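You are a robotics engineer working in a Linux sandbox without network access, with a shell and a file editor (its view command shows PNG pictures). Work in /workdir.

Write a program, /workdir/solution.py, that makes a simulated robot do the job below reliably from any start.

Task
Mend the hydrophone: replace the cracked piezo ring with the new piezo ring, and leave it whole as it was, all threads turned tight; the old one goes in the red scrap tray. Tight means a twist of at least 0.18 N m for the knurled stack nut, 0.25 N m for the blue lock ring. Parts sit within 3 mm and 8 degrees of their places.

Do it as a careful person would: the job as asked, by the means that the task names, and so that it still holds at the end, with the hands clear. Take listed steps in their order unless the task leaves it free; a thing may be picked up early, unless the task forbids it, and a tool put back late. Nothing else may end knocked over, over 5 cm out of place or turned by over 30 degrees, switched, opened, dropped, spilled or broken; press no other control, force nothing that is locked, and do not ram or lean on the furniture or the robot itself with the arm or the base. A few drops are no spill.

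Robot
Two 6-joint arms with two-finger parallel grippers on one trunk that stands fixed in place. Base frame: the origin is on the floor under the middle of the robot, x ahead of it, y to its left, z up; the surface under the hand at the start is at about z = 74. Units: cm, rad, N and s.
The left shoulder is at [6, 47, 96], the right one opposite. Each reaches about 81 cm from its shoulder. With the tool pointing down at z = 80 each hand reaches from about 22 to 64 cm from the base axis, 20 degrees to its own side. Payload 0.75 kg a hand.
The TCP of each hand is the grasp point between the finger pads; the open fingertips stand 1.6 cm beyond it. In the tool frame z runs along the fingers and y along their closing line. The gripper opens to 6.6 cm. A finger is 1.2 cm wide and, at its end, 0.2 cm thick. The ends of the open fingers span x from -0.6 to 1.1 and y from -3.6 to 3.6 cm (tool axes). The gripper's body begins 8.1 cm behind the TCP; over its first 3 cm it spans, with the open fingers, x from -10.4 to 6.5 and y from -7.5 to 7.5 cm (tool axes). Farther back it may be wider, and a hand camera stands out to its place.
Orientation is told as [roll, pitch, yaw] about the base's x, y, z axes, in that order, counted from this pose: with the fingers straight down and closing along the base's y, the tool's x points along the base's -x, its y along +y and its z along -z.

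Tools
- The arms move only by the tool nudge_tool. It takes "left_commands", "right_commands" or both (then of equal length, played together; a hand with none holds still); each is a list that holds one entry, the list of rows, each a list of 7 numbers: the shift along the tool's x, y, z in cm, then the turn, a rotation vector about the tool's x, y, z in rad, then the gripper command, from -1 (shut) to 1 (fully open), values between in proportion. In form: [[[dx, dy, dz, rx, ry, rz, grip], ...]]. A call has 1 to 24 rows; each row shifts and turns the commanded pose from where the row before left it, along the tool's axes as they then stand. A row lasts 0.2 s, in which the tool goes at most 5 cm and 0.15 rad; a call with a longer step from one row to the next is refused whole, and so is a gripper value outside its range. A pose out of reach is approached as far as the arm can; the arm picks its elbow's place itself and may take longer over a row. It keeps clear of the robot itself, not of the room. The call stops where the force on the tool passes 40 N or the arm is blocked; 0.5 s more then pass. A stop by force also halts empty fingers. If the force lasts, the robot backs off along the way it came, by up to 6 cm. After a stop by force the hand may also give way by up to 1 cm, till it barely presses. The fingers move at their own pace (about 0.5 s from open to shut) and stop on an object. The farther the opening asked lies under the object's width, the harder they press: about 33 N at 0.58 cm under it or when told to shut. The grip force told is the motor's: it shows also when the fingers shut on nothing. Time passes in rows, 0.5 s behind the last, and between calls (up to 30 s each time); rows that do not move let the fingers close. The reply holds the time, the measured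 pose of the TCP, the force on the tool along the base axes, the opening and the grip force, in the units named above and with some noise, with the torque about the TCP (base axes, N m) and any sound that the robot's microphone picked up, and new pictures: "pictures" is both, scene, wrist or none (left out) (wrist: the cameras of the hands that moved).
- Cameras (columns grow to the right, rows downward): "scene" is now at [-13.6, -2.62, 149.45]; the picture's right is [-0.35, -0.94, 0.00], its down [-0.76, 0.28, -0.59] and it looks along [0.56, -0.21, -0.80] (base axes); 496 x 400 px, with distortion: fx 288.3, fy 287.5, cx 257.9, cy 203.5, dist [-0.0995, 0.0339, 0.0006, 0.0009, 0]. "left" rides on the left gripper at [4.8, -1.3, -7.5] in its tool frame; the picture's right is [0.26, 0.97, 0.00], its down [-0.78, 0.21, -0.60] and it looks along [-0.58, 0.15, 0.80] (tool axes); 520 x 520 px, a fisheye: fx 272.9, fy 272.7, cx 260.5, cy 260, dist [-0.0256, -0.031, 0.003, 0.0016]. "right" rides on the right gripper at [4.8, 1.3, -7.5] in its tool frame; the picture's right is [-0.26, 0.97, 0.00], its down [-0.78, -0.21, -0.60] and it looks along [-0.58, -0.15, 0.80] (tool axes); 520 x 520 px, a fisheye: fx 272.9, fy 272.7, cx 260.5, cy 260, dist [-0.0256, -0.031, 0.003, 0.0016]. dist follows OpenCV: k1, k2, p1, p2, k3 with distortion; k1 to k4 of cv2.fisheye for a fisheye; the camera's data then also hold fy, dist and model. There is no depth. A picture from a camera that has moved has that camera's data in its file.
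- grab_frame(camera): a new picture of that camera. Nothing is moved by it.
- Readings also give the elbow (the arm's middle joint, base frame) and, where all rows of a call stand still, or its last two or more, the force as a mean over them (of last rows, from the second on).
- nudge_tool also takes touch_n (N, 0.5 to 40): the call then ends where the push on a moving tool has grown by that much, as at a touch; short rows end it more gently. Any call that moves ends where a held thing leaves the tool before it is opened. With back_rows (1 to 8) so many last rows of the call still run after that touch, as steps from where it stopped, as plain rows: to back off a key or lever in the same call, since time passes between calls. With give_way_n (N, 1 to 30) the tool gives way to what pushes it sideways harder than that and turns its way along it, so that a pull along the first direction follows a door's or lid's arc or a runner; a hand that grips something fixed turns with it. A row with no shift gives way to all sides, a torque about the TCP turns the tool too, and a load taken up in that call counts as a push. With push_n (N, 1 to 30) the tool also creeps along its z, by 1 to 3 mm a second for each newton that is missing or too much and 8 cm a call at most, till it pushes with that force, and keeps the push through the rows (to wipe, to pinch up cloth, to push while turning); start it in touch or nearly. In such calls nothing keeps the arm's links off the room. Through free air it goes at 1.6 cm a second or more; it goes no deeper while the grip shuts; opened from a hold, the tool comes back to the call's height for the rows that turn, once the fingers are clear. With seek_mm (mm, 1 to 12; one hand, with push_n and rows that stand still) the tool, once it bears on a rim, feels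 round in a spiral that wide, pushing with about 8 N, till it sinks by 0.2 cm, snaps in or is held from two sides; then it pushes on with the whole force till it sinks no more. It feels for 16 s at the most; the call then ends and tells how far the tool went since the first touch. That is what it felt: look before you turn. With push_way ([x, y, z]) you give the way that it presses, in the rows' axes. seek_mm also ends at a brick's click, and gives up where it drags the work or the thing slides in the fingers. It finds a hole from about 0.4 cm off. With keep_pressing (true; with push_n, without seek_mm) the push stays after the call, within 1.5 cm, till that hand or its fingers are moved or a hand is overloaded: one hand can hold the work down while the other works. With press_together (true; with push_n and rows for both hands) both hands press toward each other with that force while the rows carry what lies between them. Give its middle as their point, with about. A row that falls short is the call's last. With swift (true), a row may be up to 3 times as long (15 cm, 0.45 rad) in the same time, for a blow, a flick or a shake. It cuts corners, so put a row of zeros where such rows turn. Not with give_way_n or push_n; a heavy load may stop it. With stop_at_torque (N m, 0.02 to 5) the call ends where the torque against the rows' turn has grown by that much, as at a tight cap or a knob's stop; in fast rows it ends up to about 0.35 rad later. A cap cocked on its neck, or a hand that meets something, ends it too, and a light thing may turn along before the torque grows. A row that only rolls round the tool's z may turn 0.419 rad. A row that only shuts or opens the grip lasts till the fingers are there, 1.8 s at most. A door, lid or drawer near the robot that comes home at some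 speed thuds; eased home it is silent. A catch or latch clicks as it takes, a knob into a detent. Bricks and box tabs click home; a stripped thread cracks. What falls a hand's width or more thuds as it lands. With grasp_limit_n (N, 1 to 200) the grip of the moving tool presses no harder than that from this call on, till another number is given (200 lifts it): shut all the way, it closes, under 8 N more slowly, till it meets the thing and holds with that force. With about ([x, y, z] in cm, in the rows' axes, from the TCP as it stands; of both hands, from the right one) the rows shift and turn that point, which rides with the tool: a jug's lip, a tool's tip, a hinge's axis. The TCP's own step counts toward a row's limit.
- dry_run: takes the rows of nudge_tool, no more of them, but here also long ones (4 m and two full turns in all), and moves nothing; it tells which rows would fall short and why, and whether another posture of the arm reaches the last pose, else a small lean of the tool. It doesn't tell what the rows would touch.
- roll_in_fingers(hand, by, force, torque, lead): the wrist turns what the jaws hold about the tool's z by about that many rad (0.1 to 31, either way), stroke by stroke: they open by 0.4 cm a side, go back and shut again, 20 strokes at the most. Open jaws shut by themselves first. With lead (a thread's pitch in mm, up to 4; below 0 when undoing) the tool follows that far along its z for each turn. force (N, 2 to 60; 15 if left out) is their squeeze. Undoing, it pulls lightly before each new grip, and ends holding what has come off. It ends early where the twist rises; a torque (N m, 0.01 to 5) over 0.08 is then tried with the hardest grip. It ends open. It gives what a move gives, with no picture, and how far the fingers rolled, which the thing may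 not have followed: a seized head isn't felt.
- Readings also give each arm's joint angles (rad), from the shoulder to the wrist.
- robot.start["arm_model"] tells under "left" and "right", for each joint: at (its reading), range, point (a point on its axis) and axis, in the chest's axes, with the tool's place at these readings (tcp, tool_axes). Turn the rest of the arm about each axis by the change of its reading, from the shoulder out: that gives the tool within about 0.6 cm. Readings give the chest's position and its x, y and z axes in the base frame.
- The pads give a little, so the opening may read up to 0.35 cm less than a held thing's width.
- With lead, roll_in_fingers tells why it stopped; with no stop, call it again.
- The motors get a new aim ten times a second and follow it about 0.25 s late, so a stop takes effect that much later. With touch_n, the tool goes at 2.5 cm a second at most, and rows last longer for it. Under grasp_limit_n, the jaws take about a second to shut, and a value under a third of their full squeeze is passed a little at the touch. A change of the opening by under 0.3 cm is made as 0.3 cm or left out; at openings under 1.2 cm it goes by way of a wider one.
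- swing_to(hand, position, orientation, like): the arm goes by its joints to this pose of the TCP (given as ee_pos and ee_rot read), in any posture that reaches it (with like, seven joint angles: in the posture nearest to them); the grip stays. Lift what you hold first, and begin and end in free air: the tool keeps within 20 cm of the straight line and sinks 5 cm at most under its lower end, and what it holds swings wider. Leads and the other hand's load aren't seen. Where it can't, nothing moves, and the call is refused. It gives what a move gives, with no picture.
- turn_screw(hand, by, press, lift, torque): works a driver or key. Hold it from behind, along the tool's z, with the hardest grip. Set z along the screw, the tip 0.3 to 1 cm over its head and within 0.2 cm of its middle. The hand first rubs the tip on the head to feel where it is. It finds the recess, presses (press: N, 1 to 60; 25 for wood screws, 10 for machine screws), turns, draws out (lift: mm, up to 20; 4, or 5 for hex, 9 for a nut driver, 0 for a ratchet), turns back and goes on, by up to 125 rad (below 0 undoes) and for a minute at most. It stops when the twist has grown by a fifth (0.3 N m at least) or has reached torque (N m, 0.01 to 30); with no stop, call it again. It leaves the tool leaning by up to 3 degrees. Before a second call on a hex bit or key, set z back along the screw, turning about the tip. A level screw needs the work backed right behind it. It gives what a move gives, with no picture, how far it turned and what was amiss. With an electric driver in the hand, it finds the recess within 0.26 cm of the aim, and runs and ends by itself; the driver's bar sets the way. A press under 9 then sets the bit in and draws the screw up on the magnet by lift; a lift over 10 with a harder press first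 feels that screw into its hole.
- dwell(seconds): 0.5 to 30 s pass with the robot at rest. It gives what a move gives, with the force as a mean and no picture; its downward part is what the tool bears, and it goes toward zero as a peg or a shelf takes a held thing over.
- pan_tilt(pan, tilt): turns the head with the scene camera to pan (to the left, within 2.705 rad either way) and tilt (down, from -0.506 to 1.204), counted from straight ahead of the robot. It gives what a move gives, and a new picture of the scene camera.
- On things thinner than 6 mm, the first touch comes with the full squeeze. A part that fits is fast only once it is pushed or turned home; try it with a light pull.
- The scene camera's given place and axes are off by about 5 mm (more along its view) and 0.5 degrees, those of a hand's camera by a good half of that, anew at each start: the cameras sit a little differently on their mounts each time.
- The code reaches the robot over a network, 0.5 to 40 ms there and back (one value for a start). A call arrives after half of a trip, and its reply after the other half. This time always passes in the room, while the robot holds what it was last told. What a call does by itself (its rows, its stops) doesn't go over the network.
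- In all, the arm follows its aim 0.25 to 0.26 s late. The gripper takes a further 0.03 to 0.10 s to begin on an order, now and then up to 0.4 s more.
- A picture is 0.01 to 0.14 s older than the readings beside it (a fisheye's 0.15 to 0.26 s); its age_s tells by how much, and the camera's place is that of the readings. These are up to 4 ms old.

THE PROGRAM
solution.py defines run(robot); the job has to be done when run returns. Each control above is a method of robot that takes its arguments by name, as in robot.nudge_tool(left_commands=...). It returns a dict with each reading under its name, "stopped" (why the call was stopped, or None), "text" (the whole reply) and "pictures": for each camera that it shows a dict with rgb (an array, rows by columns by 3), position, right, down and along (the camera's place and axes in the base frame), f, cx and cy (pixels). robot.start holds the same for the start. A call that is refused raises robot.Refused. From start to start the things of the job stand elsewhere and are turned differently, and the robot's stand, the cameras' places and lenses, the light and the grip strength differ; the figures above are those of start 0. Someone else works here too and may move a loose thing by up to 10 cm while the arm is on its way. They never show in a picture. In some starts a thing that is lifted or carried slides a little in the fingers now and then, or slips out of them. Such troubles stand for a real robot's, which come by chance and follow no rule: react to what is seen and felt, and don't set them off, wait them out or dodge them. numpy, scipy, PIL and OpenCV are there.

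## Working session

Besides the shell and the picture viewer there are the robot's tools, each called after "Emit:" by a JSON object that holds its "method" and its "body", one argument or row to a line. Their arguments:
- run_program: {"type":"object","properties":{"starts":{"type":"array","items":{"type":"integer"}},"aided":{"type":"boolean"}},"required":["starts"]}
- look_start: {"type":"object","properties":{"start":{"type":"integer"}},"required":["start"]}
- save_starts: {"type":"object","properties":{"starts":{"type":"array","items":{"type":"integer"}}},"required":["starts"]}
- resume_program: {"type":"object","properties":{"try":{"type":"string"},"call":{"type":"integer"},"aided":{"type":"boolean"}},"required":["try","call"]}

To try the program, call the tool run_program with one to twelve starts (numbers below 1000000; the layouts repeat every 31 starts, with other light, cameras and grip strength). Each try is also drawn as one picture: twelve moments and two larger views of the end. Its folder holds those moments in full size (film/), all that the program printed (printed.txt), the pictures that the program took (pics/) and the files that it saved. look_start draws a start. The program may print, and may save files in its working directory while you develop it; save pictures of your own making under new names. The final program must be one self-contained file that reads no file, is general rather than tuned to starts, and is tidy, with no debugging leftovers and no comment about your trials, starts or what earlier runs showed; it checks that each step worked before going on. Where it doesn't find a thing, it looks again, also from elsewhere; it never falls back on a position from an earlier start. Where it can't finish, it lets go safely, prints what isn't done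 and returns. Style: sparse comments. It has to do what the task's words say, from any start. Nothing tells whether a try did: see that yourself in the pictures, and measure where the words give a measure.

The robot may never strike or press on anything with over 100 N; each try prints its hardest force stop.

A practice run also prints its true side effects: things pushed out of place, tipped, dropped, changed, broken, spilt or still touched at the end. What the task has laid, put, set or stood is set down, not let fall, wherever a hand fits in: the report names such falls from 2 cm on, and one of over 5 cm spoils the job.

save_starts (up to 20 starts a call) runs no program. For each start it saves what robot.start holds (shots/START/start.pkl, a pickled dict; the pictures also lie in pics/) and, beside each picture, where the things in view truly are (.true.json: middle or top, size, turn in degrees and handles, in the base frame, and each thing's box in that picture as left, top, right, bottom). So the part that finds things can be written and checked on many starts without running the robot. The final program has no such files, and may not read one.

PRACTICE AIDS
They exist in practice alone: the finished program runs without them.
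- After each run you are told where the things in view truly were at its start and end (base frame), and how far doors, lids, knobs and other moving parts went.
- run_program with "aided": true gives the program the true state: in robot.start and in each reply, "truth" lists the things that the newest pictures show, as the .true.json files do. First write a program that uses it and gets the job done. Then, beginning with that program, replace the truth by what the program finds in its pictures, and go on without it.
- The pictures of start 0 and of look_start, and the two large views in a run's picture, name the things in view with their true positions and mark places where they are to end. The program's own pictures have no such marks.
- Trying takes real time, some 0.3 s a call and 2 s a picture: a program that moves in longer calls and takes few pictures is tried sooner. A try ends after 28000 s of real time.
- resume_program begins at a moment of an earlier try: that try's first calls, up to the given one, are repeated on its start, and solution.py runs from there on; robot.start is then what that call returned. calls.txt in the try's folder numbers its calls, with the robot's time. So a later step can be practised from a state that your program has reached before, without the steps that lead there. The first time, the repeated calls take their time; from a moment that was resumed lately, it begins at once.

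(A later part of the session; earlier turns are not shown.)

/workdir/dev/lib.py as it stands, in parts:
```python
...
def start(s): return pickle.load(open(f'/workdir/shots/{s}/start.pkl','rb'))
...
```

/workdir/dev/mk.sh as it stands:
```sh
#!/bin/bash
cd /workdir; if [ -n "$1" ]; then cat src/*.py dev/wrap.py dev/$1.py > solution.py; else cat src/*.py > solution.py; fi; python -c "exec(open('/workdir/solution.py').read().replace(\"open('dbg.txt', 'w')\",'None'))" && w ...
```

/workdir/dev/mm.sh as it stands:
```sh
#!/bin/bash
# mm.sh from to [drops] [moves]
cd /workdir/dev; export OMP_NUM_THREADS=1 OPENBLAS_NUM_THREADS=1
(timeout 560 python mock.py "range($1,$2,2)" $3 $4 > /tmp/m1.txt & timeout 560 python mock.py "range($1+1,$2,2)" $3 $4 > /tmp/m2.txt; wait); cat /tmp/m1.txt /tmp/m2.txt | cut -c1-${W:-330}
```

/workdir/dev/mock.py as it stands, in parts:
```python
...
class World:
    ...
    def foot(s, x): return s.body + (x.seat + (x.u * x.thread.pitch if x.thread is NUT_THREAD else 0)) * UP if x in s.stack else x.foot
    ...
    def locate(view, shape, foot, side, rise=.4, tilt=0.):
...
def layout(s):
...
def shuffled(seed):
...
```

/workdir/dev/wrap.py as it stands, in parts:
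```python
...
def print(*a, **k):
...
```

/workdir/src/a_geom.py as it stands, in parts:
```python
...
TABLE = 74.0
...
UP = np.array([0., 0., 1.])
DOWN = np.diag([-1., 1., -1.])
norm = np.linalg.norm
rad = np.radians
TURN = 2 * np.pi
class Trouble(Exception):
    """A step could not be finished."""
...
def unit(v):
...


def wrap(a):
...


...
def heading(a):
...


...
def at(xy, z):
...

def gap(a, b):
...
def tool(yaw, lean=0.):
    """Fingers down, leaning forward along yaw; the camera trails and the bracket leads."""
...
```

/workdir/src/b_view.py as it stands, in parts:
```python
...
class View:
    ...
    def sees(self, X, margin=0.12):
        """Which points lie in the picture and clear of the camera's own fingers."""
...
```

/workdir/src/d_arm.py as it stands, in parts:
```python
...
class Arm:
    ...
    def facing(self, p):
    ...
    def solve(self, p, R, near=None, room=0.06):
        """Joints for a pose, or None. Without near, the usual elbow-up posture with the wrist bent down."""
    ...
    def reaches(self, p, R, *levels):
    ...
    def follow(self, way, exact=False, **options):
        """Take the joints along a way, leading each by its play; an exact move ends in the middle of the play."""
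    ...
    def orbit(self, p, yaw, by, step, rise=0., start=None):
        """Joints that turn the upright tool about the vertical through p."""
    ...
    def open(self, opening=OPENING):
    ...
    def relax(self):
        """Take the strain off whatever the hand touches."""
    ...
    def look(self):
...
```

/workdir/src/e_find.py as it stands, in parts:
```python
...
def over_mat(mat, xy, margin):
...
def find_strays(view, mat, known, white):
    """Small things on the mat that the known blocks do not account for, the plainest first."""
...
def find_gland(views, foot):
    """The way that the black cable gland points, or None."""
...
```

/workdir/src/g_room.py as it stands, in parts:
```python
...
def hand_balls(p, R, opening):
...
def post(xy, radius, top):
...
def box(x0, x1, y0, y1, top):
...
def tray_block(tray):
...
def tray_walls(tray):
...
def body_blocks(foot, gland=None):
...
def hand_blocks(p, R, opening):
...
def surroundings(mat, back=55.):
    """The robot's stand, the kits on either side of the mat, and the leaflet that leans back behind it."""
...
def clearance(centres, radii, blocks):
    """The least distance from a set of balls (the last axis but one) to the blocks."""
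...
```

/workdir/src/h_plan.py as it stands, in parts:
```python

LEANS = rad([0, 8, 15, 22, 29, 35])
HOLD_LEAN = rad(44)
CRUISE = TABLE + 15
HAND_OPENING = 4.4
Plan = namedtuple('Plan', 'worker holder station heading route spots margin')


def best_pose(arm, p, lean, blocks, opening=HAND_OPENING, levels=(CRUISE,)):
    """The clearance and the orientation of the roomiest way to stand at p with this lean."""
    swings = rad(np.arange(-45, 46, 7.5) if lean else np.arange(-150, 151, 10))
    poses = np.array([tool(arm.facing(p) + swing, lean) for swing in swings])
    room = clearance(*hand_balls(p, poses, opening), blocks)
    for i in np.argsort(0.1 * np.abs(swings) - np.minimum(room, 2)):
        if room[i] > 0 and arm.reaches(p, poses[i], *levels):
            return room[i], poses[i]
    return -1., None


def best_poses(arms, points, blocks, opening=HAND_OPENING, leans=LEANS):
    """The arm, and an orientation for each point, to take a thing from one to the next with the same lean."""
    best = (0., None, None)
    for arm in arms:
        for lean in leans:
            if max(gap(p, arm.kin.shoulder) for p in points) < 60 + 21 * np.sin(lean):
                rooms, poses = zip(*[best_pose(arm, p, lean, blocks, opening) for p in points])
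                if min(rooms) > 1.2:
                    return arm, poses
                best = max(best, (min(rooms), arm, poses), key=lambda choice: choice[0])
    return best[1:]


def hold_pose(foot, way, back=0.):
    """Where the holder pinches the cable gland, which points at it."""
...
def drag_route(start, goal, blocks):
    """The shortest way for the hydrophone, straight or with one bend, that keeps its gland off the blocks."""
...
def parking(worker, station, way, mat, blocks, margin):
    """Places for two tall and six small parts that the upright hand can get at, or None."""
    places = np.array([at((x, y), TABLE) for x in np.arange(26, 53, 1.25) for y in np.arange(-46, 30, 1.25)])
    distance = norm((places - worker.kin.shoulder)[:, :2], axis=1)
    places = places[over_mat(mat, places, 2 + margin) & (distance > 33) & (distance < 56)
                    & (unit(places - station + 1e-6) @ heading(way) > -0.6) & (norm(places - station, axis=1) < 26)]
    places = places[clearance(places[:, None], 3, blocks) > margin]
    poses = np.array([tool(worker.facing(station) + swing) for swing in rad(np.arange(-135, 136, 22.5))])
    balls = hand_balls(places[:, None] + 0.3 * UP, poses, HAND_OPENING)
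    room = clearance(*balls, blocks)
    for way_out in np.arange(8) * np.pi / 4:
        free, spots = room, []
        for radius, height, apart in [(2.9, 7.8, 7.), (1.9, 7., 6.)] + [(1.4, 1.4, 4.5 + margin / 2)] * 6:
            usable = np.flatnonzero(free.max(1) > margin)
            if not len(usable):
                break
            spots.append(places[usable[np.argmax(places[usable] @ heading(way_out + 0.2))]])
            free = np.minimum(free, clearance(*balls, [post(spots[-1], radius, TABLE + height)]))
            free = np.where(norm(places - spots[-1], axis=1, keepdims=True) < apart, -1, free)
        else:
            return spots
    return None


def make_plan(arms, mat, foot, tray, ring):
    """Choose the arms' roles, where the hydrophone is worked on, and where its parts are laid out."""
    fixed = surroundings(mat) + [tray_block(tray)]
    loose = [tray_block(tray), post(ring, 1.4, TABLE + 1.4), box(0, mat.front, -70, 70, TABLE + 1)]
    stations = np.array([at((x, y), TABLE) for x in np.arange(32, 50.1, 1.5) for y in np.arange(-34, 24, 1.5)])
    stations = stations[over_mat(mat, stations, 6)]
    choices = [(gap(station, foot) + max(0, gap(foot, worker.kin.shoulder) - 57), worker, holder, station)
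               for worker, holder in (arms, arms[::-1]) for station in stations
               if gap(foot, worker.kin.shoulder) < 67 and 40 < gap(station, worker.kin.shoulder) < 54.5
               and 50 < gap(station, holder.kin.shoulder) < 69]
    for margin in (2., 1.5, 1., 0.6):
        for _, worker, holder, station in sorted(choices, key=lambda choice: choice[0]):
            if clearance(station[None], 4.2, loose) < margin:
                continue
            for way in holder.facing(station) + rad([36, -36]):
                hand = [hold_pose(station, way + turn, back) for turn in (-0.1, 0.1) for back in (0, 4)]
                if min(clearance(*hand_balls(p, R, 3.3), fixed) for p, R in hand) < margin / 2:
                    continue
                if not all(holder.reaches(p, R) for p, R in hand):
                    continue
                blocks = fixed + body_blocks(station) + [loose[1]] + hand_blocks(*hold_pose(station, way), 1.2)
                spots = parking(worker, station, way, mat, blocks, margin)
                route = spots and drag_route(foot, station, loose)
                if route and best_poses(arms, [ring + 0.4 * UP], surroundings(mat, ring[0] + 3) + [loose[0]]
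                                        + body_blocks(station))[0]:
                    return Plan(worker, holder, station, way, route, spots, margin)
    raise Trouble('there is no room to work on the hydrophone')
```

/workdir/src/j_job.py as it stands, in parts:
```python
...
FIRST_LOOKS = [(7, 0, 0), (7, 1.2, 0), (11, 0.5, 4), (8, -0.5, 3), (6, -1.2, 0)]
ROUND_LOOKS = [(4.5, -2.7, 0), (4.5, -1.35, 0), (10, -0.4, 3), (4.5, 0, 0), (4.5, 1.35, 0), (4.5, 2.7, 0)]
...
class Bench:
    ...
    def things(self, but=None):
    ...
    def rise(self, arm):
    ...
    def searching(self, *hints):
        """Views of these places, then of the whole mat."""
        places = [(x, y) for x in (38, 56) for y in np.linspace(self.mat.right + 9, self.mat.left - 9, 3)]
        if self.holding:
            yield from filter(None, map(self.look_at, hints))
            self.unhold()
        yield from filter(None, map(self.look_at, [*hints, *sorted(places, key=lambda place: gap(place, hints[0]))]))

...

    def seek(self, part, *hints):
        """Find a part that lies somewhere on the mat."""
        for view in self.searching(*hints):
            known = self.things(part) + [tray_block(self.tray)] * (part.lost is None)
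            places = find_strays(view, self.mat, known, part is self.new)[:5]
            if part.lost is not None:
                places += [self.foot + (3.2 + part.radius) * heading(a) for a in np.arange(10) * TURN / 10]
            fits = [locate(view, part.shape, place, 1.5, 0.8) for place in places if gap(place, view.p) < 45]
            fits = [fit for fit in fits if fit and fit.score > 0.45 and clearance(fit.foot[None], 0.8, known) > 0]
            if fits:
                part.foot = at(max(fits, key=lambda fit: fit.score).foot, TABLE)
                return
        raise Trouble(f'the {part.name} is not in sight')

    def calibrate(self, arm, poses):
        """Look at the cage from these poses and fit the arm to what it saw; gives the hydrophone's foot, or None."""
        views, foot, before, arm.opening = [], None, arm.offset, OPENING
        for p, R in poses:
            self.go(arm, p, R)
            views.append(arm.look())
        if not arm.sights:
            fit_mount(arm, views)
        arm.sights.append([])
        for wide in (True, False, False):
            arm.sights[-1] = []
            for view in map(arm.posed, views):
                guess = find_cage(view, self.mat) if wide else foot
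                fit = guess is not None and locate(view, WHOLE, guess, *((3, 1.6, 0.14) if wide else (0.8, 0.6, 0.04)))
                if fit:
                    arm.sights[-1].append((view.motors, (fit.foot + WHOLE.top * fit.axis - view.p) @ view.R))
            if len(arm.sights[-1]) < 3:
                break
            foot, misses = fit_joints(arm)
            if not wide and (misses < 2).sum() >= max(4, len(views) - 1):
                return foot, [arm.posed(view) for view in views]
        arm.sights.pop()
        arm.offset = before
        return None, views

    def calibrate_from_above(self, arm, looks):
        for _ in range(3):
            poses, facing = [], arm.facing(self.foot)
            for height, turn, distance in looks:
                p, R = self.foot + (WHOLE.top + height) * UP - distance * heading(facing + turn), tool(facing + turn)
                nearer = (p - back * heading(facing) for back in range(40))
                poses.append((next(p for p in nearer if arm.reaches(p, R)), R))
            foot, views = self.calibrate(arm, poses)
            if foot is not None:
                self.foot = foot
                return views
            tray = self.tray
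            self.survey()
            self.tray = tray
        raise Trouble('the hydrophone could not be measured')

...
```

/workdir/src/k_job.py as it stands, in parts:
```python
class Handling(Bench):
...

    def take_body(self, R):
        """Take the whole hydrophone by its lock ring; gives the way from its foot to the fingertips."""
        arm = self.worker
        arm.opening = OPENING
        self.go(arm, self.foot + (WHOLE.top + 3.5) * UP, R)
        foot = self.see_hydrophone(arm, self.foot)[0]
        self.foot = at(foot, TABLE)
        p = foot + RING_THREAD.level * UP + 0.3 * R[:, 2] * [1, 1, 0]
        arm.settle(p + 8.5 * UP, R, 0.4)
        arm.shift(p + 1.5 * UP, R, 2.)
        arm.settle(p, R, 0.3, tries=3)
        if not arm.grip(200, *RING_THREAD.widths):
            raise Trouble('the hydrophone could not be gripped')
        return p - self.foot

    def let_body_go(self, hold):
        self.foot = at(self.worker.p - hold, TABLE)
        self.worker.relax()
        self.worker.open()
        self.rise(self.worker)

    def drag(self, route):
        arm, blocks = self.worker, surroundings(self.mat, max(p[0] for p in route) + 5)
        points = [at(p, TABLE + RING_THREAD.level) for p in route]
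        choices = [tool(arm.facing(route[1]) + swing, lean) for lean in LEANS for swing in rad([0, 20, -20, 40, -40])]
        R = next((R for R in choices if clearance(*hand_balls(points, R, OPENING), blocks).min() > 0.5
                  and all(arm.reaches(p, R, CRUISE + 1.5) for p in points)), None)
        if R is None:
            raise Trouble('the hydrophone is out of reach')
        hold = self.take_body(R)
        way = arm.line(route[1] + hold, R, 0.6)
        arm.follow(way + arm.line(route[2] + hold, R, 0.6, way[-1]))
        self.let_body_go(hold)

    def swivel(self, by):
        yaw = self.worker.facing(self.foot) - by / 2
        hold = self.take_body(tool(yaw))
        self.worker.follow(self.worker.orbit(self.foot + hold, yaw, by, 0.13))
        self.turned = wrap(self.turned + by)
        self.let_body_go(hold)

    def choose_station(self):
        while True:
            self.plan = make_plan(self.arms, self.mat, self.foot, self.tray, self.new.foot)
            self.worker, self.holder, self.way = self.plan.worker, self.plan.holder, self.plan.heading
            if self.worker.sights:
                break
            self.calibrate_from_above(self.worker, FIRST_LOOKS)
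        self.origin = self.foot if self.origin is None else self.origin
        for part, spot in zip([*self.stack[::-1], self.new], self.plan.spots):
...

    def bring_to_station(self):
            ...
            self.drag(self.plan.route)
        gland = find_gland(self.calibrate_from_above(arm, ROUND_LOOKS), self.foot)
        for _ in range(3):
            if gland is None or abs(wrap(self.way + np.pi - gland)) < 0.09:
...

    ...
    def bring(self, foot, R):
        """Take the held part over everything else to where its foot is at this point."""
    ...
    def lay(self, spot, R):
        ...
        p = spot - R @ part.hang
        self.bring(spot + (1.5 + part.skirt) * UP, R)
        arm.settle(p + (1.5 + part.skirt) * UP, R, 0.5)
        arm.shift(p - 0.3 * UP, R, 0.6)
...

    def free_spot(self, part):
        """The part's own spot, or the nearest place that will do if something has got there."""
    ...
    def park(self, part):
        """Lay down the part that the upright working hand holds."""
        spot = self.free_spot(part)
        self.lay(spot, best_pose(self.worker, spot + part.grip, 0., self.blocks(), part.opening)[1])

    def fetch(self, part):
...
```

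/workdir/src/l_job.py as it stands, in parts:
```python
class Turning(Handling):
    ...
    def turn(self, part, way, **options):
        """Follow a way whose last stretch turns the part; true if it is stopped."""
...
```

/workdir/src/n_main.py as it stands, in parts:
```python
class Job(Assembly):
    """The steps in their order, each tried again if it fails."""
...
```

```bash
cd /workdir && python - <<'E'
def sub(f, a, b):
    s=open(f).read(); assert a in s, (f, a); open(f,'w').write(s.replace(a,b))
s=open('src/h_plan.py').read()
i=s.index('def make_plan')
s=s[:i]+'''def make_plan(arms, mat, foot, tray, ring):
    """Choose the arms' roles, where the hydrophone is worked on, and where its parts are laid out."""
    fixed = surroundings(mat) + [tray_block(tray)]
    loose = [tray_block(tray), post(ring, 1.4, TABLE + 1.4), box(0, mat.front, -70, 70, TABLE + 1)]
    stations = np.array([at((x, y), TABLE) for x in np.arange(30.5, 53.1, 1.5) for y in np.arange(-34, 24, 1.5)])
    choices = [(gap(station, foot) + np.clip(gap(foot, worker.kin.shoulder) - 57, 0, 10) + 10 * (station[0] > 50.1),
                worker, holder, station)
               for worker, holder in (arms, arms[::-1]) for station in stations[over_mat(mat, stations, 6)]
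               if 40 < gap(station, worker.kin.shoulder) < 54.5 and 50 < gap(station, holder.kin.shoulder) < 69
               and any(max(gap(p, arm.kin.shoulder) for p in (foot, station)) < 67 for arm in arms)]
    for margin, swing in HOLD_CHOICES:
        for _, worker, holder, station in sorted(choices, key=lambda choice: choice[0]):
            route = clearance(station[None], 4.2, loose) > margin and drag_route(foot, station, loose)
            for way in holder.facing(station) + rad([swing, -swing]) if route else ():
                hand = [hold_pose(station, way + turn, back) for turn in (-0.1, 0.1) for back in (0, 4)]
                if min(clearance(*hand_balls(p, R, 3.3), fixed) for p, R in hand) < margin / 2:
                    continue
                if not all(holder.reaches(p, R) for p, R in hand) or heading(way + np.pi - worker.facing(station))[0] < -0.7:
                    continue
                blocks = fixed + body_blocks(station) + [loose[1]] + hand_blocks(*hold_pose(station, way), 1.2)
                spots = parking(worker, station, way, mat, blocks, margin)
                if spots and best_poses(arms, [ring + 0.4 * UP], surroundings(mat, ring[0] + 3) + [loose[0]]
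                                        + body_blocks(station))[0]:
                    return Plan(worker, holder, station, way, route, spots, margin)
    raise Trouble('there is no room to work on the hydrophone')
'''
s=s.replace("HAND_OPENING = 4.4\n","HAND_OPENING = 4.4\n# The room to spare, and the holder's angle to the line from its shoulder, that are tried in turn.\nHOLD_CHOICES = [(2., 36), (1.5, 36), (1., 36), (1., 48), (1., 24), (0.6, 36), (1., 60), (0.6, 48), (0.6, 24), (0.6, 60)]\n")
open('src/h_plan.py','w').write(s)
E
cd dev; cat > plans.py <<'E'
from mock import *
for s in eval(sys.argv[1]):
    S,b,g,r,t=shuffled(s) if s>=100 else (start(s),*layout(s)); W=World(S,b,g,r,t,s); j=Job(W); t0=time.time()
    try:
        p=make_plan(j.arms,W.mat,at(b,TABLE),t,at(r,TABLE)); sw=np.degrees(wrap(p.heading-p.holder.facing(p.station)))
        if s<100 or abs(abs(sw)-36)>1 or p.margin<1: print(s,p.worker.side,p.station[:2],'way %.0f swing %.0f sq %.0f'%(np.degrees(p.heading),sw,np.degrees(wrap(p.heading+np.pi-p.worker.facing(p.station)))),p.margin,'drag %.0f'%gap(b,p.station),'cpu %.0f'%(time.time()-t0), np.degrees(p.holder.solve(*hold_pose(p.station,p.heading))).round())
    except Trouble: print(s,'FAIL body',np.round(b[:2]),'ring',np.round(r[:2]),'tray',np.round(t.middle[:2]),np.round(W.mat),'cpu %.0f'%(time.time()-t0))
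E
export OMP_NUM_THREADS=1; (python plans.py "range(0,20)" > /tmp/m1.txt; python plans.py "range(100,130)" >> /tmp/m1.txt) & python plans.py "range(130,180)" > /tmp/m2.txt; wait; cat /tmp/m1.txt /tmp/m2.txt
```

```text
0 right [38. -7.] way -95 swing -36 sq 33 2.0 drag 17 cpu 3 [46. 50. 82. 67. 35. 78.]
1 right [44.  -8.5] way -20 swing 36 sq 115 1.0 drag 2 cpu 1 [ 67.  57.  67. -57.  38. -91.]
2 right [ 44. -10.] way -92 swing -36 sq 43 1.0 drag 5 cpu 1 [45. 60. 61. 54. 39. 95.]
3 right [ 39.5 -11.5] way -96 swing -36 sq 37 2.0 drag 9 cpu 0 [48. 58. 66. 56. 38. 92.]
4 right [32.  -2.5] way -98 swing -36 sq 22 2.0 drag 12 cpu 1 [ 47.  41. 102.  82.  33.  58.]
5 right [39.5 -4. ] way -93 swing -36 sq 35 2.0 drag 6 cpu 0 [43. 48. 88. 71. 34. 73.]
6 right [32.   0.5] way -97 swing -36 sq 22 2.0 drag 17 cpu 3 [ 45.  39. 108.  87.  33.  52.]
7 right [38.  -5.5] way -95 swing -36 sq 33 2.0 drag 16 cpu 0 [45. 48. 86. 70. 34. 74.]
8 right [ 44. -10.] way -20 swing 36 sq 115 1.0 drag 8 cpu 1 [ 68.  60.  61. -54.  39. -95.]
9 right [ 33.5 -14.5] way -102 swing -36 sq 28 2.0 drag 12 cpu 0 [54. 57. 66. 57. 38. 92.]
10 right [35. -7.] way -98 swing -36 sq 28 2.0 drag 14 cpu 1 [49. 48. 87. 70. 34. 74.]
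11 left [36.5  2. ] way 94 swing 36 sq -30 2.0 drag 4 cpu 0 [44. 44. 97. 78. 33. 63.]
12 right [38.  -8.5] way -96 swing -36 sq 34 2.0 drag 1 cpu 0 [47. 52. 78. 64. 35. 82.]
13 right [ 41.  -11.5] way -95 swing -36 sq 40 2.0 drag 7 cpu 0 [48. 59. 63. 55. 39. 94.]
14 right [38. -4.] way -94 swing -36 sq 33 2.0 drag 0 cpu 0 [44. 47. 90. 73. 34. 70.]
15 left [44.   9.5] way 92 swing 36 sq -43 2.0 drag 3 cpu 1 [44. 59. 63. 55. 39. 94.]
16 right [41.  -5.5] way -92 swing -36 sq 38 2.0 drag 11 cpu 3 [44. 50. 81. 66. 35. 79.]
17 right [ 36.5 -13. ] way -99 swing -36 sq 33 2.0 drag 12 cpu 0 [51. 57. 66. 57. 38. 91.]
18 right [ 39.5 -11.5] way -96 swing -36 sq 37 2.0 drag 10 cpu 0 [48. 58. 66. 56. 38. 92.]
19 right [ 38.  -11.5] way -97 swing -36 sq 35 2.0 drag 15 cpu 0 [49. 56. 69. 58. 37. 89.]
100 FAIL body [52.  3.] ring [37. 20.] tray [42.  1.] [ 29. -31.  23.] cpu 0
105 right [41.  -5.5] way -92 swing -36 sq 38 0.6 drag 22 cpu 9 [44. 50. 81. 66. 35. 79.]
110 right [42.5 -7. ] way -32 swing 24 sq 100 1.0 drag 23 cpu 2 [ 65.  50.  83. -71.  24. -86.]
114 left [42.5  6.5] way 104 swing 48 sq -28 0.6 drag 3 cpu 2 [41. 59. 63. 55. 49. 83.]
116 FAIL body [39. 10.] ring [62. 19.] tray [47. -0.] [ 30. -32.  23.] cpu 1
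123 FAIL body [ 53. -14.] ring [60. -1.] tray [40. -4.] [ 30. -46.   8.] cpu 0
125 right [42.5 -7. ] way -32 swing 24 sq 100 1.0 drag 9 cpu 1 [ 65.  50.  83. -71.  24. -86.]
152 right [ 39.5 -13. ] way -85 swing -24 sq 50 1.0 drag 9 cpu 1 [ 53.  55.  71.  58.  26. 101.]
160 FAIL body [ 51. -22.] ring [56. 20.] tray [ 38. -13.] [ 29. -31.  23.] cpu 1
162 right [44.  -8.5] way -20 swing 36 sq 115 0.6 drag 7 cpu 1 [ 67.  57.  67. -57.  38. -91.]
174 right [32.   0.5] way -121 swing -60 sq -2 1.0 drag 21 cpu 1 [41. 47. 89. 59. 53. 59.]
178 FAIL body [ 43. -21.] ring [ 54. -16.] tray [43. -2.] [ 30. -47.   8.] cpu 0
```

```bash
cd /workdir && python - <<'E'
def sub(f, a, b):
    s=open(f).read(); assert a in s, (f, a); open(f,'w').write(s.replace(a,b))
f='src/h_plan.py'
sub(f, '''    choices = [(gap(station, foot) + np.clip(gap(foot, worker.kin.shoulder) - 57, 0, 10) + 10 * (station[0] > 50.1),
                worker, holder, station)
               for worker, holder in (arms, arms[::-1]) for station in stations[over_mat(mat, stations, 6)]
               if 40 < gap(station, worker.kin.shoulder) < 54.5 and 50 < gap(station, holder.kin.shoulder) < 69
               and any(max(gap(p, arm.kin.shoulder) for p in (foot, station)) < 67 for arm in arms)]
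    for margin, swing in HOLD_CHOICES:
        for _, worker, holder, station in sorted(choices, key=lambda choice: choice[0]):
            route = clearance(station[None], 4.2, loose) > margin and drag_route(foot, station, loose)
            for way in holder.facing(station) + rad([swing, -swing]) if route else ():
                hand = [hold_pose(station, way + turn, back) for turn in (-0.1, 0.1) for back in (0, 4)]
                if min(clearance(*hand_balls(p, R, 3.3), fixed) for p, R in hand) < margin / 2:
                    continue
                if not all(holder.reaches(p, R) for p, R in hand) or heading(way + np.pi - worker.facing(station))[0] < -0.7:
                    continue
''', '''    choices = []
    for station in stations[over_mat(mat, stations, 6)]:
        worker, holder = sorted(arms, key=lambda arm: gap(station, arm.kin.shoulder))
        stretch = {arm: max(gap(p, arm.kin.shoulder) for p in (foot, station)) for arm in arms}
        mover = min(arms, key=lambda arm: stretch[arm] + 4 * (arm is holder))
        if 40 < gap(station, worker.kin.shoulder) < 54.5 and gap(station, holder.kin.shoulder) < 69:
            cost = gap(station, foot) + max(0, stretch[mover] - 57) + 10 * (station[0] > 50.1)
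            choices += [(cost, worker, holder, mover, station)] * int(stretch[mover] < 67)
    for margin, swing in HOLD_CHOICES:
        for _, worker, holder, mover, station in sorted(choices, key=lambda choice: choice[0]):
            route = clearance(station[None], 4.2, loose) > margin and drag_route(foot, station, loose)
            for way in holder.facing(station) + rad([swing, -swing]) if route else ():
                hand = [hold_pose(station, way + turn, back) for turn in (-0.1, 0.1) for back in (0, 4)]
                if min(clearance(*hand_balls(p, R, 3.3), fixed) for p, R in hand) < margin / 2:
                    continue
                if np.cos(way - worker.facing(station)) > 0.7 or not all(holder.reaches(p, R) for p, R in hand):
                    continue
''')
sub(f, "return Plan(worker, holder, station,", "return Plan(worker, holder, mover, station,")
sub(f, "'worker holder station", "'worker holder mover station")
sub(f, "def best_pose(arm, p, lean, blocks, opening=HAND_OPENING, levels=(CRUISE,)):", "def best_pose(arm, p, lean, blocks, opening):")
sub(f, "arm.reaches(p, poses[i], *levels)", "arm.reaches(p, poses[i], CRUISE + p[2] - TABLE)")
sub(f, "def best_poses(arms, points, blocks, opening=HAND_OPENING, leans=LEANS):", "def best_poses(arms, points, blocks, opening=HAND_OPENING):")
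sub(f, "for lean in leans:", "for lean in LEANS:")
sub(f, "usable = np.flatnonzero(free.max(1) > margin)", "usable = np.flatnonzero((free.max(1) > margin) & (distance < (55 if height > 2 else 56)))")
sub(f, '''    distance = norm((places - worker.kin.shoulder)[:, :2], axis=1)
    places = places[over_mat(mat, places, 2 + margin) & (distance > 33) & (distance < 56)
                    & (unit(places - station + 1e-6) @ heading(way) > -0.6) & (norm(places - station, axis=1) < 26)]
    places = places[clearance(places[:, None], 3, blocks) > margin]
''', '''    places = places[over_mat(mat, places, 2 + margin) & (norm(places - station, axis=1) < 26)
                    & (unit(places - station + 1e-6) @ heading(way) > -0.6)]
    places = places[clearance(places[:, None], 3, blocks) > margin]
    distance = norm((places - worker.kin.shoulder)[:, :2], axis=1)
''')
sub(f, "(free.max(1) > margin) & (distance < (55 if height > 2 else 56)))", "(free.max(1) > margin) & (distance > 33) & (distance < 56 - (height > 2)))")
f='src/k_job.py'
sub(f, '''    def take_body(self, R):
        """Take the whole hydrophone by its lock ring; gives the way from its foot to the fingertips."""
        arm = self.worker
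''', '''    def take_body(self, arm, R):
        """Take the whole hydrophone by its lock ring; gives the way from its foot to the fingertips."""
''')
sub(f, '''    def let_body_go(self, hold):
        self.foot = at(self.worker.p - hold, TABLE)
        self.worker.relax()
        self.worker.open()
        self.rise(self.worker)
''', '''    def let_body_go(self, arm, hold):
        self.foot = at(arm.p - hold, TABLE)
        arm.relax()
        arm.open()
        self.rise(arm)
''')
sub(f, "arm, blocks = self.worker, surroundings(self.mat, max(p[0] for p in route) + 5)", "arm, blocks = self.plan.mover, surroundings(self.mat, max(p[0] for p in route) + 5)")
sub(f, "hold = self.take_body(R)", "hold = self.take_body(arm, R)")
sub(f, '''0.6, way[-1]))
        self.let_body_go(hold)''', '''0.6, way[-1]))
        self.let_body_go(arm, hold)''')
sub(f, '''        yaw = self.worker.facing(self.foot) - by / 2
        hold = self.take_body(tool(yaw))
        self.worker.follow(self.worker.orbit(self.foot + hold, yaw, by, 0.13))
        self.turned = wrap(self.turned + by)
        self.let_body_go(hold)
''', '''        arm, yaw = self.worker, self.worker.facing(self.foot) - by / 2
        hold = self.take_body(arm, tool(yaw))
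        arm.follow(arm.orbit(self.foot + hold, yaw, by, 0.13))
        self.turned = wrap(self.turned + by)
        self.let_body_go(arm, hold)
''')
sub(f, '''            if self.worker.sights:
                break
            self.calibrate_from_above(self.worker, FIRST_LOOKS)
''', '''            if self.plan.mover.sights:
                break
            self.calibrate_from_above(self.plan.mover, FIRST_LOOKS)
''')
sub(f, '''        gland = find_gland(self.calibrate_from_above(arm, ROUND_LOOKS), self.foot)
''', '''        looks = ROUND_LOOKS if arm.sights else FIRST_LOOKS[1:] + ROUND_LOOKS
        gland = find_gland(self.calibrate_from_above(arm, looks), self.foot)
''')
sub(f, '''        self.bring(spot + (1.5 + part.skirt) * UP, R)
''', '''        self.bring(spot + (1.5 + part.skirt) * UP, R)
''')
sub(f, '''        spot = self.free_spot(part)
        self.lay(spot, best_pose(self.worker, spot + part.grip, 0., self.blocks(), part.opening)[1])
''', '''        for _ in range(3):
            spot = self.free_spot(part)
            R = best_pose(self.worker, spot + part.grip, 0., self.blocks(), part.opening)[1]
            if not self.lying:
                break
            self.bring(at(spot, CRUISE - 0.5), R)
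            if not self.notice_moved(self.worker.look(), self.worker.p + R @ (part.hang + part.height / 2 * DOWN[2])):
                break
        self.lay(spot, R)
''')
f='src/j_job.py'
sub(f, "places = [(x, y) for x in (38, 56)", "places = [at((x, y), TABLE) for x in (38, 56)")
s=open(f).read(); i=s.index('    def seek(self'); k=s.index('    def calibrate(self')
s=s[:i]+'''    def spot_in(self, view, part):
        """Find a part that lies somewhere in this view; true if it is there."""
        known = self.things(part) + [tray_block(self.tray)] * (part.lost is None)
        places = find_strays(view, self.mat, known, part is self.new)[:5]
        if part.lost is not None:
            places += [self.foot + (3.2 + part.radius) * heading(a) for a in np.arange(10) * TURN / 10]
        fits = [locate(view, part.shape, place, 1.5, 0.8) for place in places if gap(place, view.p) < 45]
        fits = [fit for fit in fits if fit and fit.score > 0.45 and clearance(fit.foot[None], 0.8, known) > 0]
        if fits:
            part.foot, part.lost = at(max(fits, key=lambda fit: fit.score).foot, TABLE), None
        return bool(fits)

    def seek(self, part, *hints):
        if not any(self.spot_in(view, part) for view in self.searching(*hints)):
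            raise Trouble(f'the {part.name} is not in sight')

    def notice_moved(self, view, load):
        """True if a lying part that should show in the view, past the hand's load, is found elsewhere in it."""
        for part in self.lying:
            top = part.foot + part.height * UP
            sight = np.linspace(top, view.p, 60)
            rim = top + part.radius * np.array([heading(a) for a in range(7)])
            if view.sees(rim).all() and norm(sight - load, axis=1).min() > 3.5:
                if clearance(sight, 0.7, self.things(part)) > 0 and not locate(view, part.shape, part.foot, 1., 0.8):
                    if self.spot_in(view, part):
                        return True
        return False

'''+s[k:]
open(f,'w').write(s)
E
dev/mm.sh 100 140 0 0.03
```

```text
100 BAD t=121 n=97 cpu 7 back 0.0 {} TA: there is no room to work on the hydrophone. Stopped: there is no room to work on the hydrophone.
102 OK  t=713 n=451 cpu 15 back 1.1 {}
104 OK  t=687 n=430 cpu 14 back 0.1 {}
106 OK  t=782 n=482 cpu 21 back 0.0 {}
108 OK  t=713 n=451 cpu 32 back 0.1 {}
110 OK  t=772 n=467 cpu 23 back 0.0 {}
112 BAD t=666 n=422 cpu 18 back 6.4 {'parts': (-1.87, 224), 'load': (-1.37, 224)} TA: the upper piezo ring is not in sight. Stopped: the upper piezo ring is not in sight.
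114 OK  t=739 n=464 cpu 19 back 0.0 {'hands': (0.44, 357)}
116 BAD t=122 n=97 cpu 11 back 0.0 {} TA: there is no room to work on the hydrophone. Stopped: there is no room to work on the hydrophone.
118 OK  t=745 n=463 cpu 16 back 0.0 {'parts': (-2.4, 166)}
120 OK  t=798 n=489 cpu 17 back 0.0 {'hands': (0.43, 372)}
122 OK  t=773 n=475 cpu 22 back 0.0 {}
124 OK  t=741 n=462 cpu 15 back 0.0 {}
126 OK  t=759 n=468 cpu 49 back 0.0 {}
128 OK  t=728 n=456 cpu 24 back 0.0 {'room': (-2.7, 70)}
130 OK  t=742 n=467 cpu 17 back 0.0 {'hands': (0.45, 413)}
132 OK  t=741 n=460 cpu 14 back 0.0 {}
134 OK  t=760 n=473 cpu 18 back 0.0 {}
136 OK  t=758 n=467 cpu 17 back 0.0 {'parts': (0.03, 438)}
138 OK  t=718 n=447 cpu 14 back 7.5 {}
101 BAD t=128 n=97 cpu 248 back 0.0 {} TA: there is no room to work on the hydrophone. Stopped: there is no room to work on the hydrophone.
103 OK  t=634 n=395 cpu 11 back 0.0 {}
105 OK  t=693 n=423 cpu 25 back 0.1 {}
107 OK  t=640 n=389 cpu 26 back 0.0 {}
```

```bash
cd /workdir && pkill -f mock.py; python - <<'E'
def sub(f, a, b):
    s=open(f).read(); assert a in s, (f, a); open(f,'w').write(s.replace(a,b))
f='src/h_plan.py'
sub(f, "LEANS = rad([0, 8, 15, 22, 29, 35])", "LEANS = rad([0, 8, 15, 22, 29, 35, 42, 50])")
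sub(f, '''                if spots and best_poses(arms, [ring + 0.4 * UP], surroundings(mat, ring[0] + 3) + [loose[0]]
                                        + body_blocks(station))[0]:
                    return''', '''                if spots:
                    return''')
sub(f, '''    choices = []
    for station in stations[over_mat(mat, stations, 6)]:
''', '''    picker, poses = best_poses(arms, [ring + 0.4 * UP], surroundings(mat, ring[0] + 3) + tray_walls(tray))
    if not picker:
        raise Trouble('the new piezo ring is out of reach')
    picking, choices = hand_balls(ring + 0.4 * UP, poses[0], HAND_OPENING), []
    for station in stations[over_mat(mat, stations, 6)]:
''')
sub(f, '''            cost = gap(station, foot) + max(0, stretch[mover] - 57) + 10 * (station[0] > 50.1)
''', '''            cramped = (station[0] > 50.1) + (clearance(*picking, body_blocks(station)) < 1)
            cost = gap(station, foot) + max(0, stretch[mover] - 57) + 10 * cramped
''')
sub(f, "cramped = (station[0] > 50.1) + (clearance(*picking, body_blocks(station)) < 1)", "cramped = station[0] > 50.1 or clearance(*picking, body_blocks(station)) < 1")
E
dev/mm.sh 0 20 0.006 0.01
```

```text
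0 OK  t=908 n=580 cpu 19 back 0.0 {'parts': (0.03, 550)} TA: the right hand lost its load at [36.5 -7.  89. ]. TA: the right hand lost its load at [36.5 -7.  82.4]. TA: the right hand lost its load at [ 44.8 -21.1  89. ]. TA: the right hand lost its load at [36.9 -3.8 87.2]. TA: the right hand lost its load at [36.5 -7.  83.4].
2 OK  t=995 n=660 cpu 20 back 0.0 {} TA: the right hand lost its load at [ 44.  -10.   93.9]. TA: the right hand lost its load at [ 44. -10.  91.]. TA: the right hand lost its load at [ 44.  -10.   88.9]. TA: the right hand lost its load at [ 44.  -10.   84.7]. TA: the right hand lost its load at [ 44.  -10.1  80. ]. TA: the rig
4 BAD t=524 n=345 cpu 73 back 12.3 {} TA: the right hand lost its load at [ 45.  -22.3  78.6]. TA: the right hand lost its load at [32.  -2.5 86.4]. TA: the right hand lost its load at [33.2 -3.2 89. ]. TA: the new piezo ring cannot be handed over. Stopped: the new piezo ring cannot be handed over.
6 OK  t=964 n=628 cpu 22 back 0.0 {'hands': (0.41, 510)} TA: the right hand lost its load at [35.  -1.  85.7]. TA: the right hand lost its load at [35.  -1.  83.8]. TA: the right hand was stopped at [35. -1. 80.]: left the tool. TA: the right hand lost its load at [ 34.8 -10.   88.9]. TA: the right hand lost its load at [35.  -1
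8 BAD t=444 n=278 cpu 9 back 7.8 {} TA: the right hand lost its load at [ 44.4 -19.9  89. ]. TA: the upper piezo ring is not in sight. Stopped: the upper piezo ring is not in sight.
10 OK  t=812 n=514 cpu 14 back 0.0 {} TA: the right hand lost its load at [ 41.  -22.3  86.2]. TA: the right hand lost its load at [35.2 -6.9 85.1].
12 OK  t=750 n=479 cpu 14 back 0.8 {'room': (-0.07, 65)} TA: the right hand lost its load at [38.  -8.5 88.9]. TA: the right hand lost its load at [50.5 -0.6 89. ].
14 OK  t=804 n=511 cpu 15 back 0.0 {} TA: the right hand lost its load at [ 40.4 -19.2  88.9]. TA: the right hand lost its load at [37.6 -3.7 83.6]. TA: the right hand lost its load at [34.7 -4.6 87.1].
16 BAD t=501 n=314 cpu 81 back 11.3 {'parts': (-2.1, 183)} TA: the right hand lost its load at [ 34.7 -21.   93.4]. TA: the right hand lost its load at [41.  -5.5 84.9]. TA: the right hand lost its load at [41.1 -3.1 86.8]. TA: the brass electrode cannot be handed over. Stopped: the brass electrode cannot be handed over.
18 OK  t=910 n=579 cpu 17 back 0.0 {'parts': (-0.07, 550)} TA: the right hand lost its load at [38.4 -9.8 87.2]. TA: the right hand lost its load at [ 38.  -13.   81.9]. TA: the right hand lost its load at [ 38.  -13.   81.2]. TA: the right hand lost its load at [ 38.2 -12.7  85.1].
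1 OK  t=800 n=499 cpu 17 back 1.7 {} TA: the left hand lost its load at [30.2 -4.1 81.1]. TA: the right hand lost its load at [44.1 -8.6 83.8]. TA: the right hand lost its load at [44.1 -8.5 85.1].
3 BAD t=664 n=421 cpu 12 back 9.4 {'room': (-2.42, 66)} TA: the right hand lost its load at [ 39.5 -11.5  85.6]. TA: the right hand lost its load at [ 39.5 -11.5  92.4]. TA: the right hand lost its load at [ 39.5 -11.5  85.7]. TA: the right hand lost its load at [ 39.5 -11.5  83.8]. TA: the right hand lost its load at [ 39.5 -11
5 OK  t=799 n=510 cpu 16 back 0.1 {'hands': (0.43, 395), 'parts': (-3.31, 221), 'load': (-0.4, 221)} TA: the right hand lost its load at [39.5 -4.  88.1]. TA: the right hand lost its load at [39.5 -4.  88.8]. TA: the right hand lost its load at [39.5 -4.  89.4]. TA: the right hand lost its load at [39.5 -4.  90.2].
7 BAD t=374 n=240 cpu 9 back 15.8 {} TA: the right hand lost its load at [ 41.3 -10.7  93.5]. TA: the black cap is not in sight. Stopped: the black cap is not in sight.
9 OK  t=727 n=450 cpu 15 back 0.1 {} TA: the right hand lost its load at [ 34.2 -10.2  89. ].
11 OK  t=675 n=418 cpu 14 back 0.0 {'hands': (0.41, 303)} TA: the left hand lost its load at [37.2  2.7 93.5].
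13 OK  t=673 n=421 cpu 13 back 0.0 {} TA: the right hand lost its load at [ 41.  -11.5  85.7]. TA: the right hand lost its load at [ 41.3 -15.4  88.8]. TA: the right hand lost its load at [ 42.3 -37.3  83.7].
15 OK  t=673 n=434 cpu 13 back 0.1 {'parts': (-3.95, 153), 'load': (-0.13, 152)} TA: the left hand lost its load at [39.9 28.9 80.3]. TA: the left hand lost its load at [44.   9.5 84.7].
17 OK  t=665 n=406 cpu 13 back 0.0 {}
19 OK  t=825 n=520 cpu 17 back 0.0 {'parts': (-1.72, 297)} TA: the right hand lost its load at [ 36.5 -13.   83.8]. TA: the right hand lost its load at [35.4 -9.5 91.8]. TA: the right hand lost its load at [ 36.5 -13.   86. ].
```

```bash
cd /workdir && dev/mk.sh g4
```

```text
1927 solution.py
```

Emit:
{"method": "run_program", "body": {
  "starts": [3,6,15],
  "aided": true
}}

```text
start 3: the program ran to its end; ended at 1029 s after 524 calls; force stops 0; side effects: none; picture: runs/037_start3/film.png
truly, at the start (base frame, cm): hydrophone body middle [47.5, -17.8, 79.5], turned -114.0 degrees; piezo ring middle [66.4, -20.4, 74.7], turned -15.0 degrees; yellow guard cage middle [46.8, -17.5, 82.7], turned -114.0 degrees; black hydrophone cap middle [46.8, -17.5, 82.3], turned -114.0 degrees; blue lock ring middle [46.8, -17.5, 78.9], turned -114.0 degrees; red scrap tray top [60.1, -5.8, 74.4], turned 135.0 degrees; microphone foot middle [43.1, -52.9, 76.4], turned -105.0 degrees; microphone foot middle [36.1, -52.9, 76.4], turned -80.0 degrees; microphone foot middle [50.1, -52.9, 76.4], turned -65.0 degrees; white jack plug middle [34.4, 16.9, 74.7], turned 177.0 degrees; yellow jack plug middle [38.1, 16.9, 74.7], turned 177.0 degrees; red jack plug middle [41.8, 16.9, 74.7], turned 177.0 degrees; blue jack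 plug middle [45.5, 16.9, 74.7], turned 177.0 degrees; pink piezo washer middle [43.1, -61.1, 74.4], turned -90.0 degrees; green jack plug middle [49.2, 16.9, 74.7], turned 177.0 degrees; pink piezo washer middle [36.1, -61.1, 74.4], turned -90.0 degrees
truly, at the end (base frame, cm): hydrophone body middle [46.5, -16.8, 79.5], turned -121.0 degrees; brass electrode middle [45.9, -16.5, 81.3], turned -53.0 degrees; piezo ring middle [45.9, -16.5, 82.4], turned -101.0 degrees; green insulator middle [45.9, -16.4, 83.6], turned -121.0 degrees; yellow guard cage middle [45.9, -16.4, 82.7], turned -92.0 degrees; black hydrophone cap middle [45.8, -16.4, 82.3], turned -91.0 degrees; blue lock ring middle [45.8, -16.4, 78.9], turned -7.0 degrees; cracked piezo ring middle [60.5, -5.6, 75.1], turned 15.0 degrees; red scrap tray top [60.3, -6.1, 74.4], turned 135.0 degrees; microphone foot middle [36.1, -52.9, 76.4], turned -80.0 degrees; microphone foot middle [43.1, -52.9, 76.4], turned -105.0 degrees; pink piezo washer middle [36.1, -61.1, 74.4], turned -90.0 degrees; white jack plug middle [34.4, 16.9, 74.7], turned 177.0 degrees; microphone foot middle [50.1, -52.9, 76.4], turned -65.0 degrees; yellow jack plug middle [38.1, 16.9, 74.7], turned 177.0 degrees; pink piezo washer middle [43.1, -61.1, 74.4], turned -90.0 degrees

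start 6: the program ran to its end; ended at 596 s after 338 calls; force stops 0; side effects: hy body is still touched; picture: runs/037_start6/film.png
truly, at the start (base frame, cm): hydrophone body middle [37.1, 17.1, 79.5], turned -28.0 degrees; piezo ring middle [54.7, -1.6, 74.7], turned 124.0 degrees; yellow guard cage middle [36.7, 16.4, 82.7], turned -28.0 degrees; black hydrophone cap middle [36.7, 16.4, 82.3], turned -28.0 degrees; blue lock ring middle [36.7, 16.4, 78.9], turned -28.0 degrees; red scrap tray top [50.6, 12.3, 74.4], turned 179.0 degrees; blue jack plug middle [40.5, 31.9, 74.7], turned 177.0 degrees; green jack plug middle [44.2, 31.9, 74.7], turned 177.0 degrees; red jack plug middle [36.8, 31.9, 74.7], turned 177.0 degrees; yellow jack plug middle [33.1, 31.9, 74.7], turned 177.0 degrees; white jack plug middle [29.4, 31.9, 74.7], turned 177.0 degrees; red scrap tray middle [50.6, 12.3, 75.2], turned 179.0 degrees; patch chart middle [76.4, 55.5, 87.3], turned -90.0 degrees
truly, at the end (base frame, cm): hydrophone body middle [36.0, -1.0, 79.5], turned -5.0 degrees; piezo ring middle [35.8, -26.9, 74.7], turned 124.0 degrees; brass electrode middle [37.9, -22.1, 75.8], turned -51.0 degrees; piezo ring middle [40.3, -17.1, 74.7], turned -88.0 degrees; green insulator middle [43.9, -26.0, 74.5], turned -56.0 degrees; yellow guard cage middle [49.5, -13.7, 77.9], turned -53.0 degrees; knurled stack nut middle [42.1, -9.8, 74.4], turned -77.0 degrees; black hydrophone cap middle [47.7, -21.1, 77.5], turned -36.0 degrees; blue lock ring middle [49.4, -13.7, 74.7], turned 42.0 degrees; cracked piezo ring middle [37.9, -22.0, 74.7], turned -51.0 degrees; red scrap tray top [50.6, 12.3, 74.4], turned 179.0 degrees; red scrap tray middle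 [50.6, 12.3, 75.2], turned 179.0 degrees; red jack plug middle [36.8, 31.9, 74.7], turned 177.0 degrees; yellow jack plug middle [33.1, 31.9, 74.7], turned 177.0 degrees; blue jack plug middle [40.5, 31.9, 74.7], turned 177.0 degrees; white jack plug middle [29.4, 31.9, 74.7], turned 177.0 degrees
Trying again: the hydrophone does not stand as planned.
Trying again: the lower piezo ring is not in sight.
Trying again: the lower piezo ring could not be gripped.
Trying again: the lower piezo ring is not in sight.
Trying again: the lower piezo ring is not in sight.
761, in attempt
    return step(*arguments)
  File "solution.py", line 1540, in take_off
    raise Trouble(f'the {part.name} is not in sight')
<run_path>.Trouble: the lower piezo ring is not in sight

start 15: the program ran to its end; ended at 930 s after 492 calls; force stops 0; side effects: none; picture: runs/037_start15/film.png
truly, at the start (base frame, cm): hydrophone body middle [42.7, 10.9, 79.5], turned -132.0 degrees; piezo ring middle [39.9, 28.9, 74.7], turned -76.0 degrees; yellow guard cage middle [42.1, 11.4, 82.7], turned -132.0 degrees; black hydrophone cap middle [42.1, 11.4, 82.3], turned -132.0 degrees; blue lock ring middle [42.1, 11.4, 78.9], turned -132.0 degrees; red scrap tray top [56.9, 11.3, 74.4], turned -5.0 degrees; red jack plug middle [36.8, 36.9, 74.7], turned 177.0 degrees; blue jack plug middle [40.5, 36.9, 74.7], turned 177.0 degrees; yellow jack plug middle [33.1, 36.9, 74.7], turned 177.0 degrees; red scrap tray middle [56.9, 11.3, 75.2], turned -5.0 degrees; green jack plug middle [44.2, 36.9, 74.7], turned 177.0 degrees; white jack plug middle [29.4, 36.9, 74.7], turned 177.0 degrees; microphone foot middle [38.1, -32.9, 76.4], turned -105.0 degrees; microphone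 foot middle [31.1, -32.9, 76.4], turned -80.0 degrees; microphone foot middle [45.1, -32.9, 76.4], turned -65.0 degrees; pink piezo washer middle [38.1, -41.1, 74.4], turned -90.0 degrees
truly, at the end (base frame, cm): hydrophone body middle [42.7, 11.8, 79.5], turned -146.0 degrees; yellow guard cage middle [42.4, 12.5, 82.7], turned -169.0 degrees; black hydrophone cap middle [42.3, 12.4, 82.3], turned -168.0 degrees; blue lock ring middle [42.3, 12.4, 78.9], turned -88.0 degrees; cracked piezo ring middle [57.3, 11.1, 75.1], turned -124.0 degrees; red scrap tray top [56.9, 11.3, 74.4], turned -5.0 degrees; pink piezo washer middle [31.1, -41.1, 74.4], turned -90.0 degrees; microphone foot middle [31.1, -32.9, 76.4], turned -80.0 degrees; white jack plug middle [29.4, 36.9, 74.7], turned 177.0 degrees; yellow jack plug middle [33.1, 36.9, 74.7], turned 177.0 degrees; red jack plug middle [36.8, 36.9, 74.7], turned 177.0 degrees; pink piezo washer middle [38.1, -41.1, 74.4], turned -90.0 degrees; microphone foot middle [38.1, -32.9, 76.4], turned -105.0 degrees; black weight middle [31.1, -49.3, 74.5], turned -90.0 degrees; blue jack plug middle [40.5, 36.9, 74.7], turned 177.0 degrees; brass weight middle [38.1, -49.3, 74.5], turned -90.0 degrees
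```

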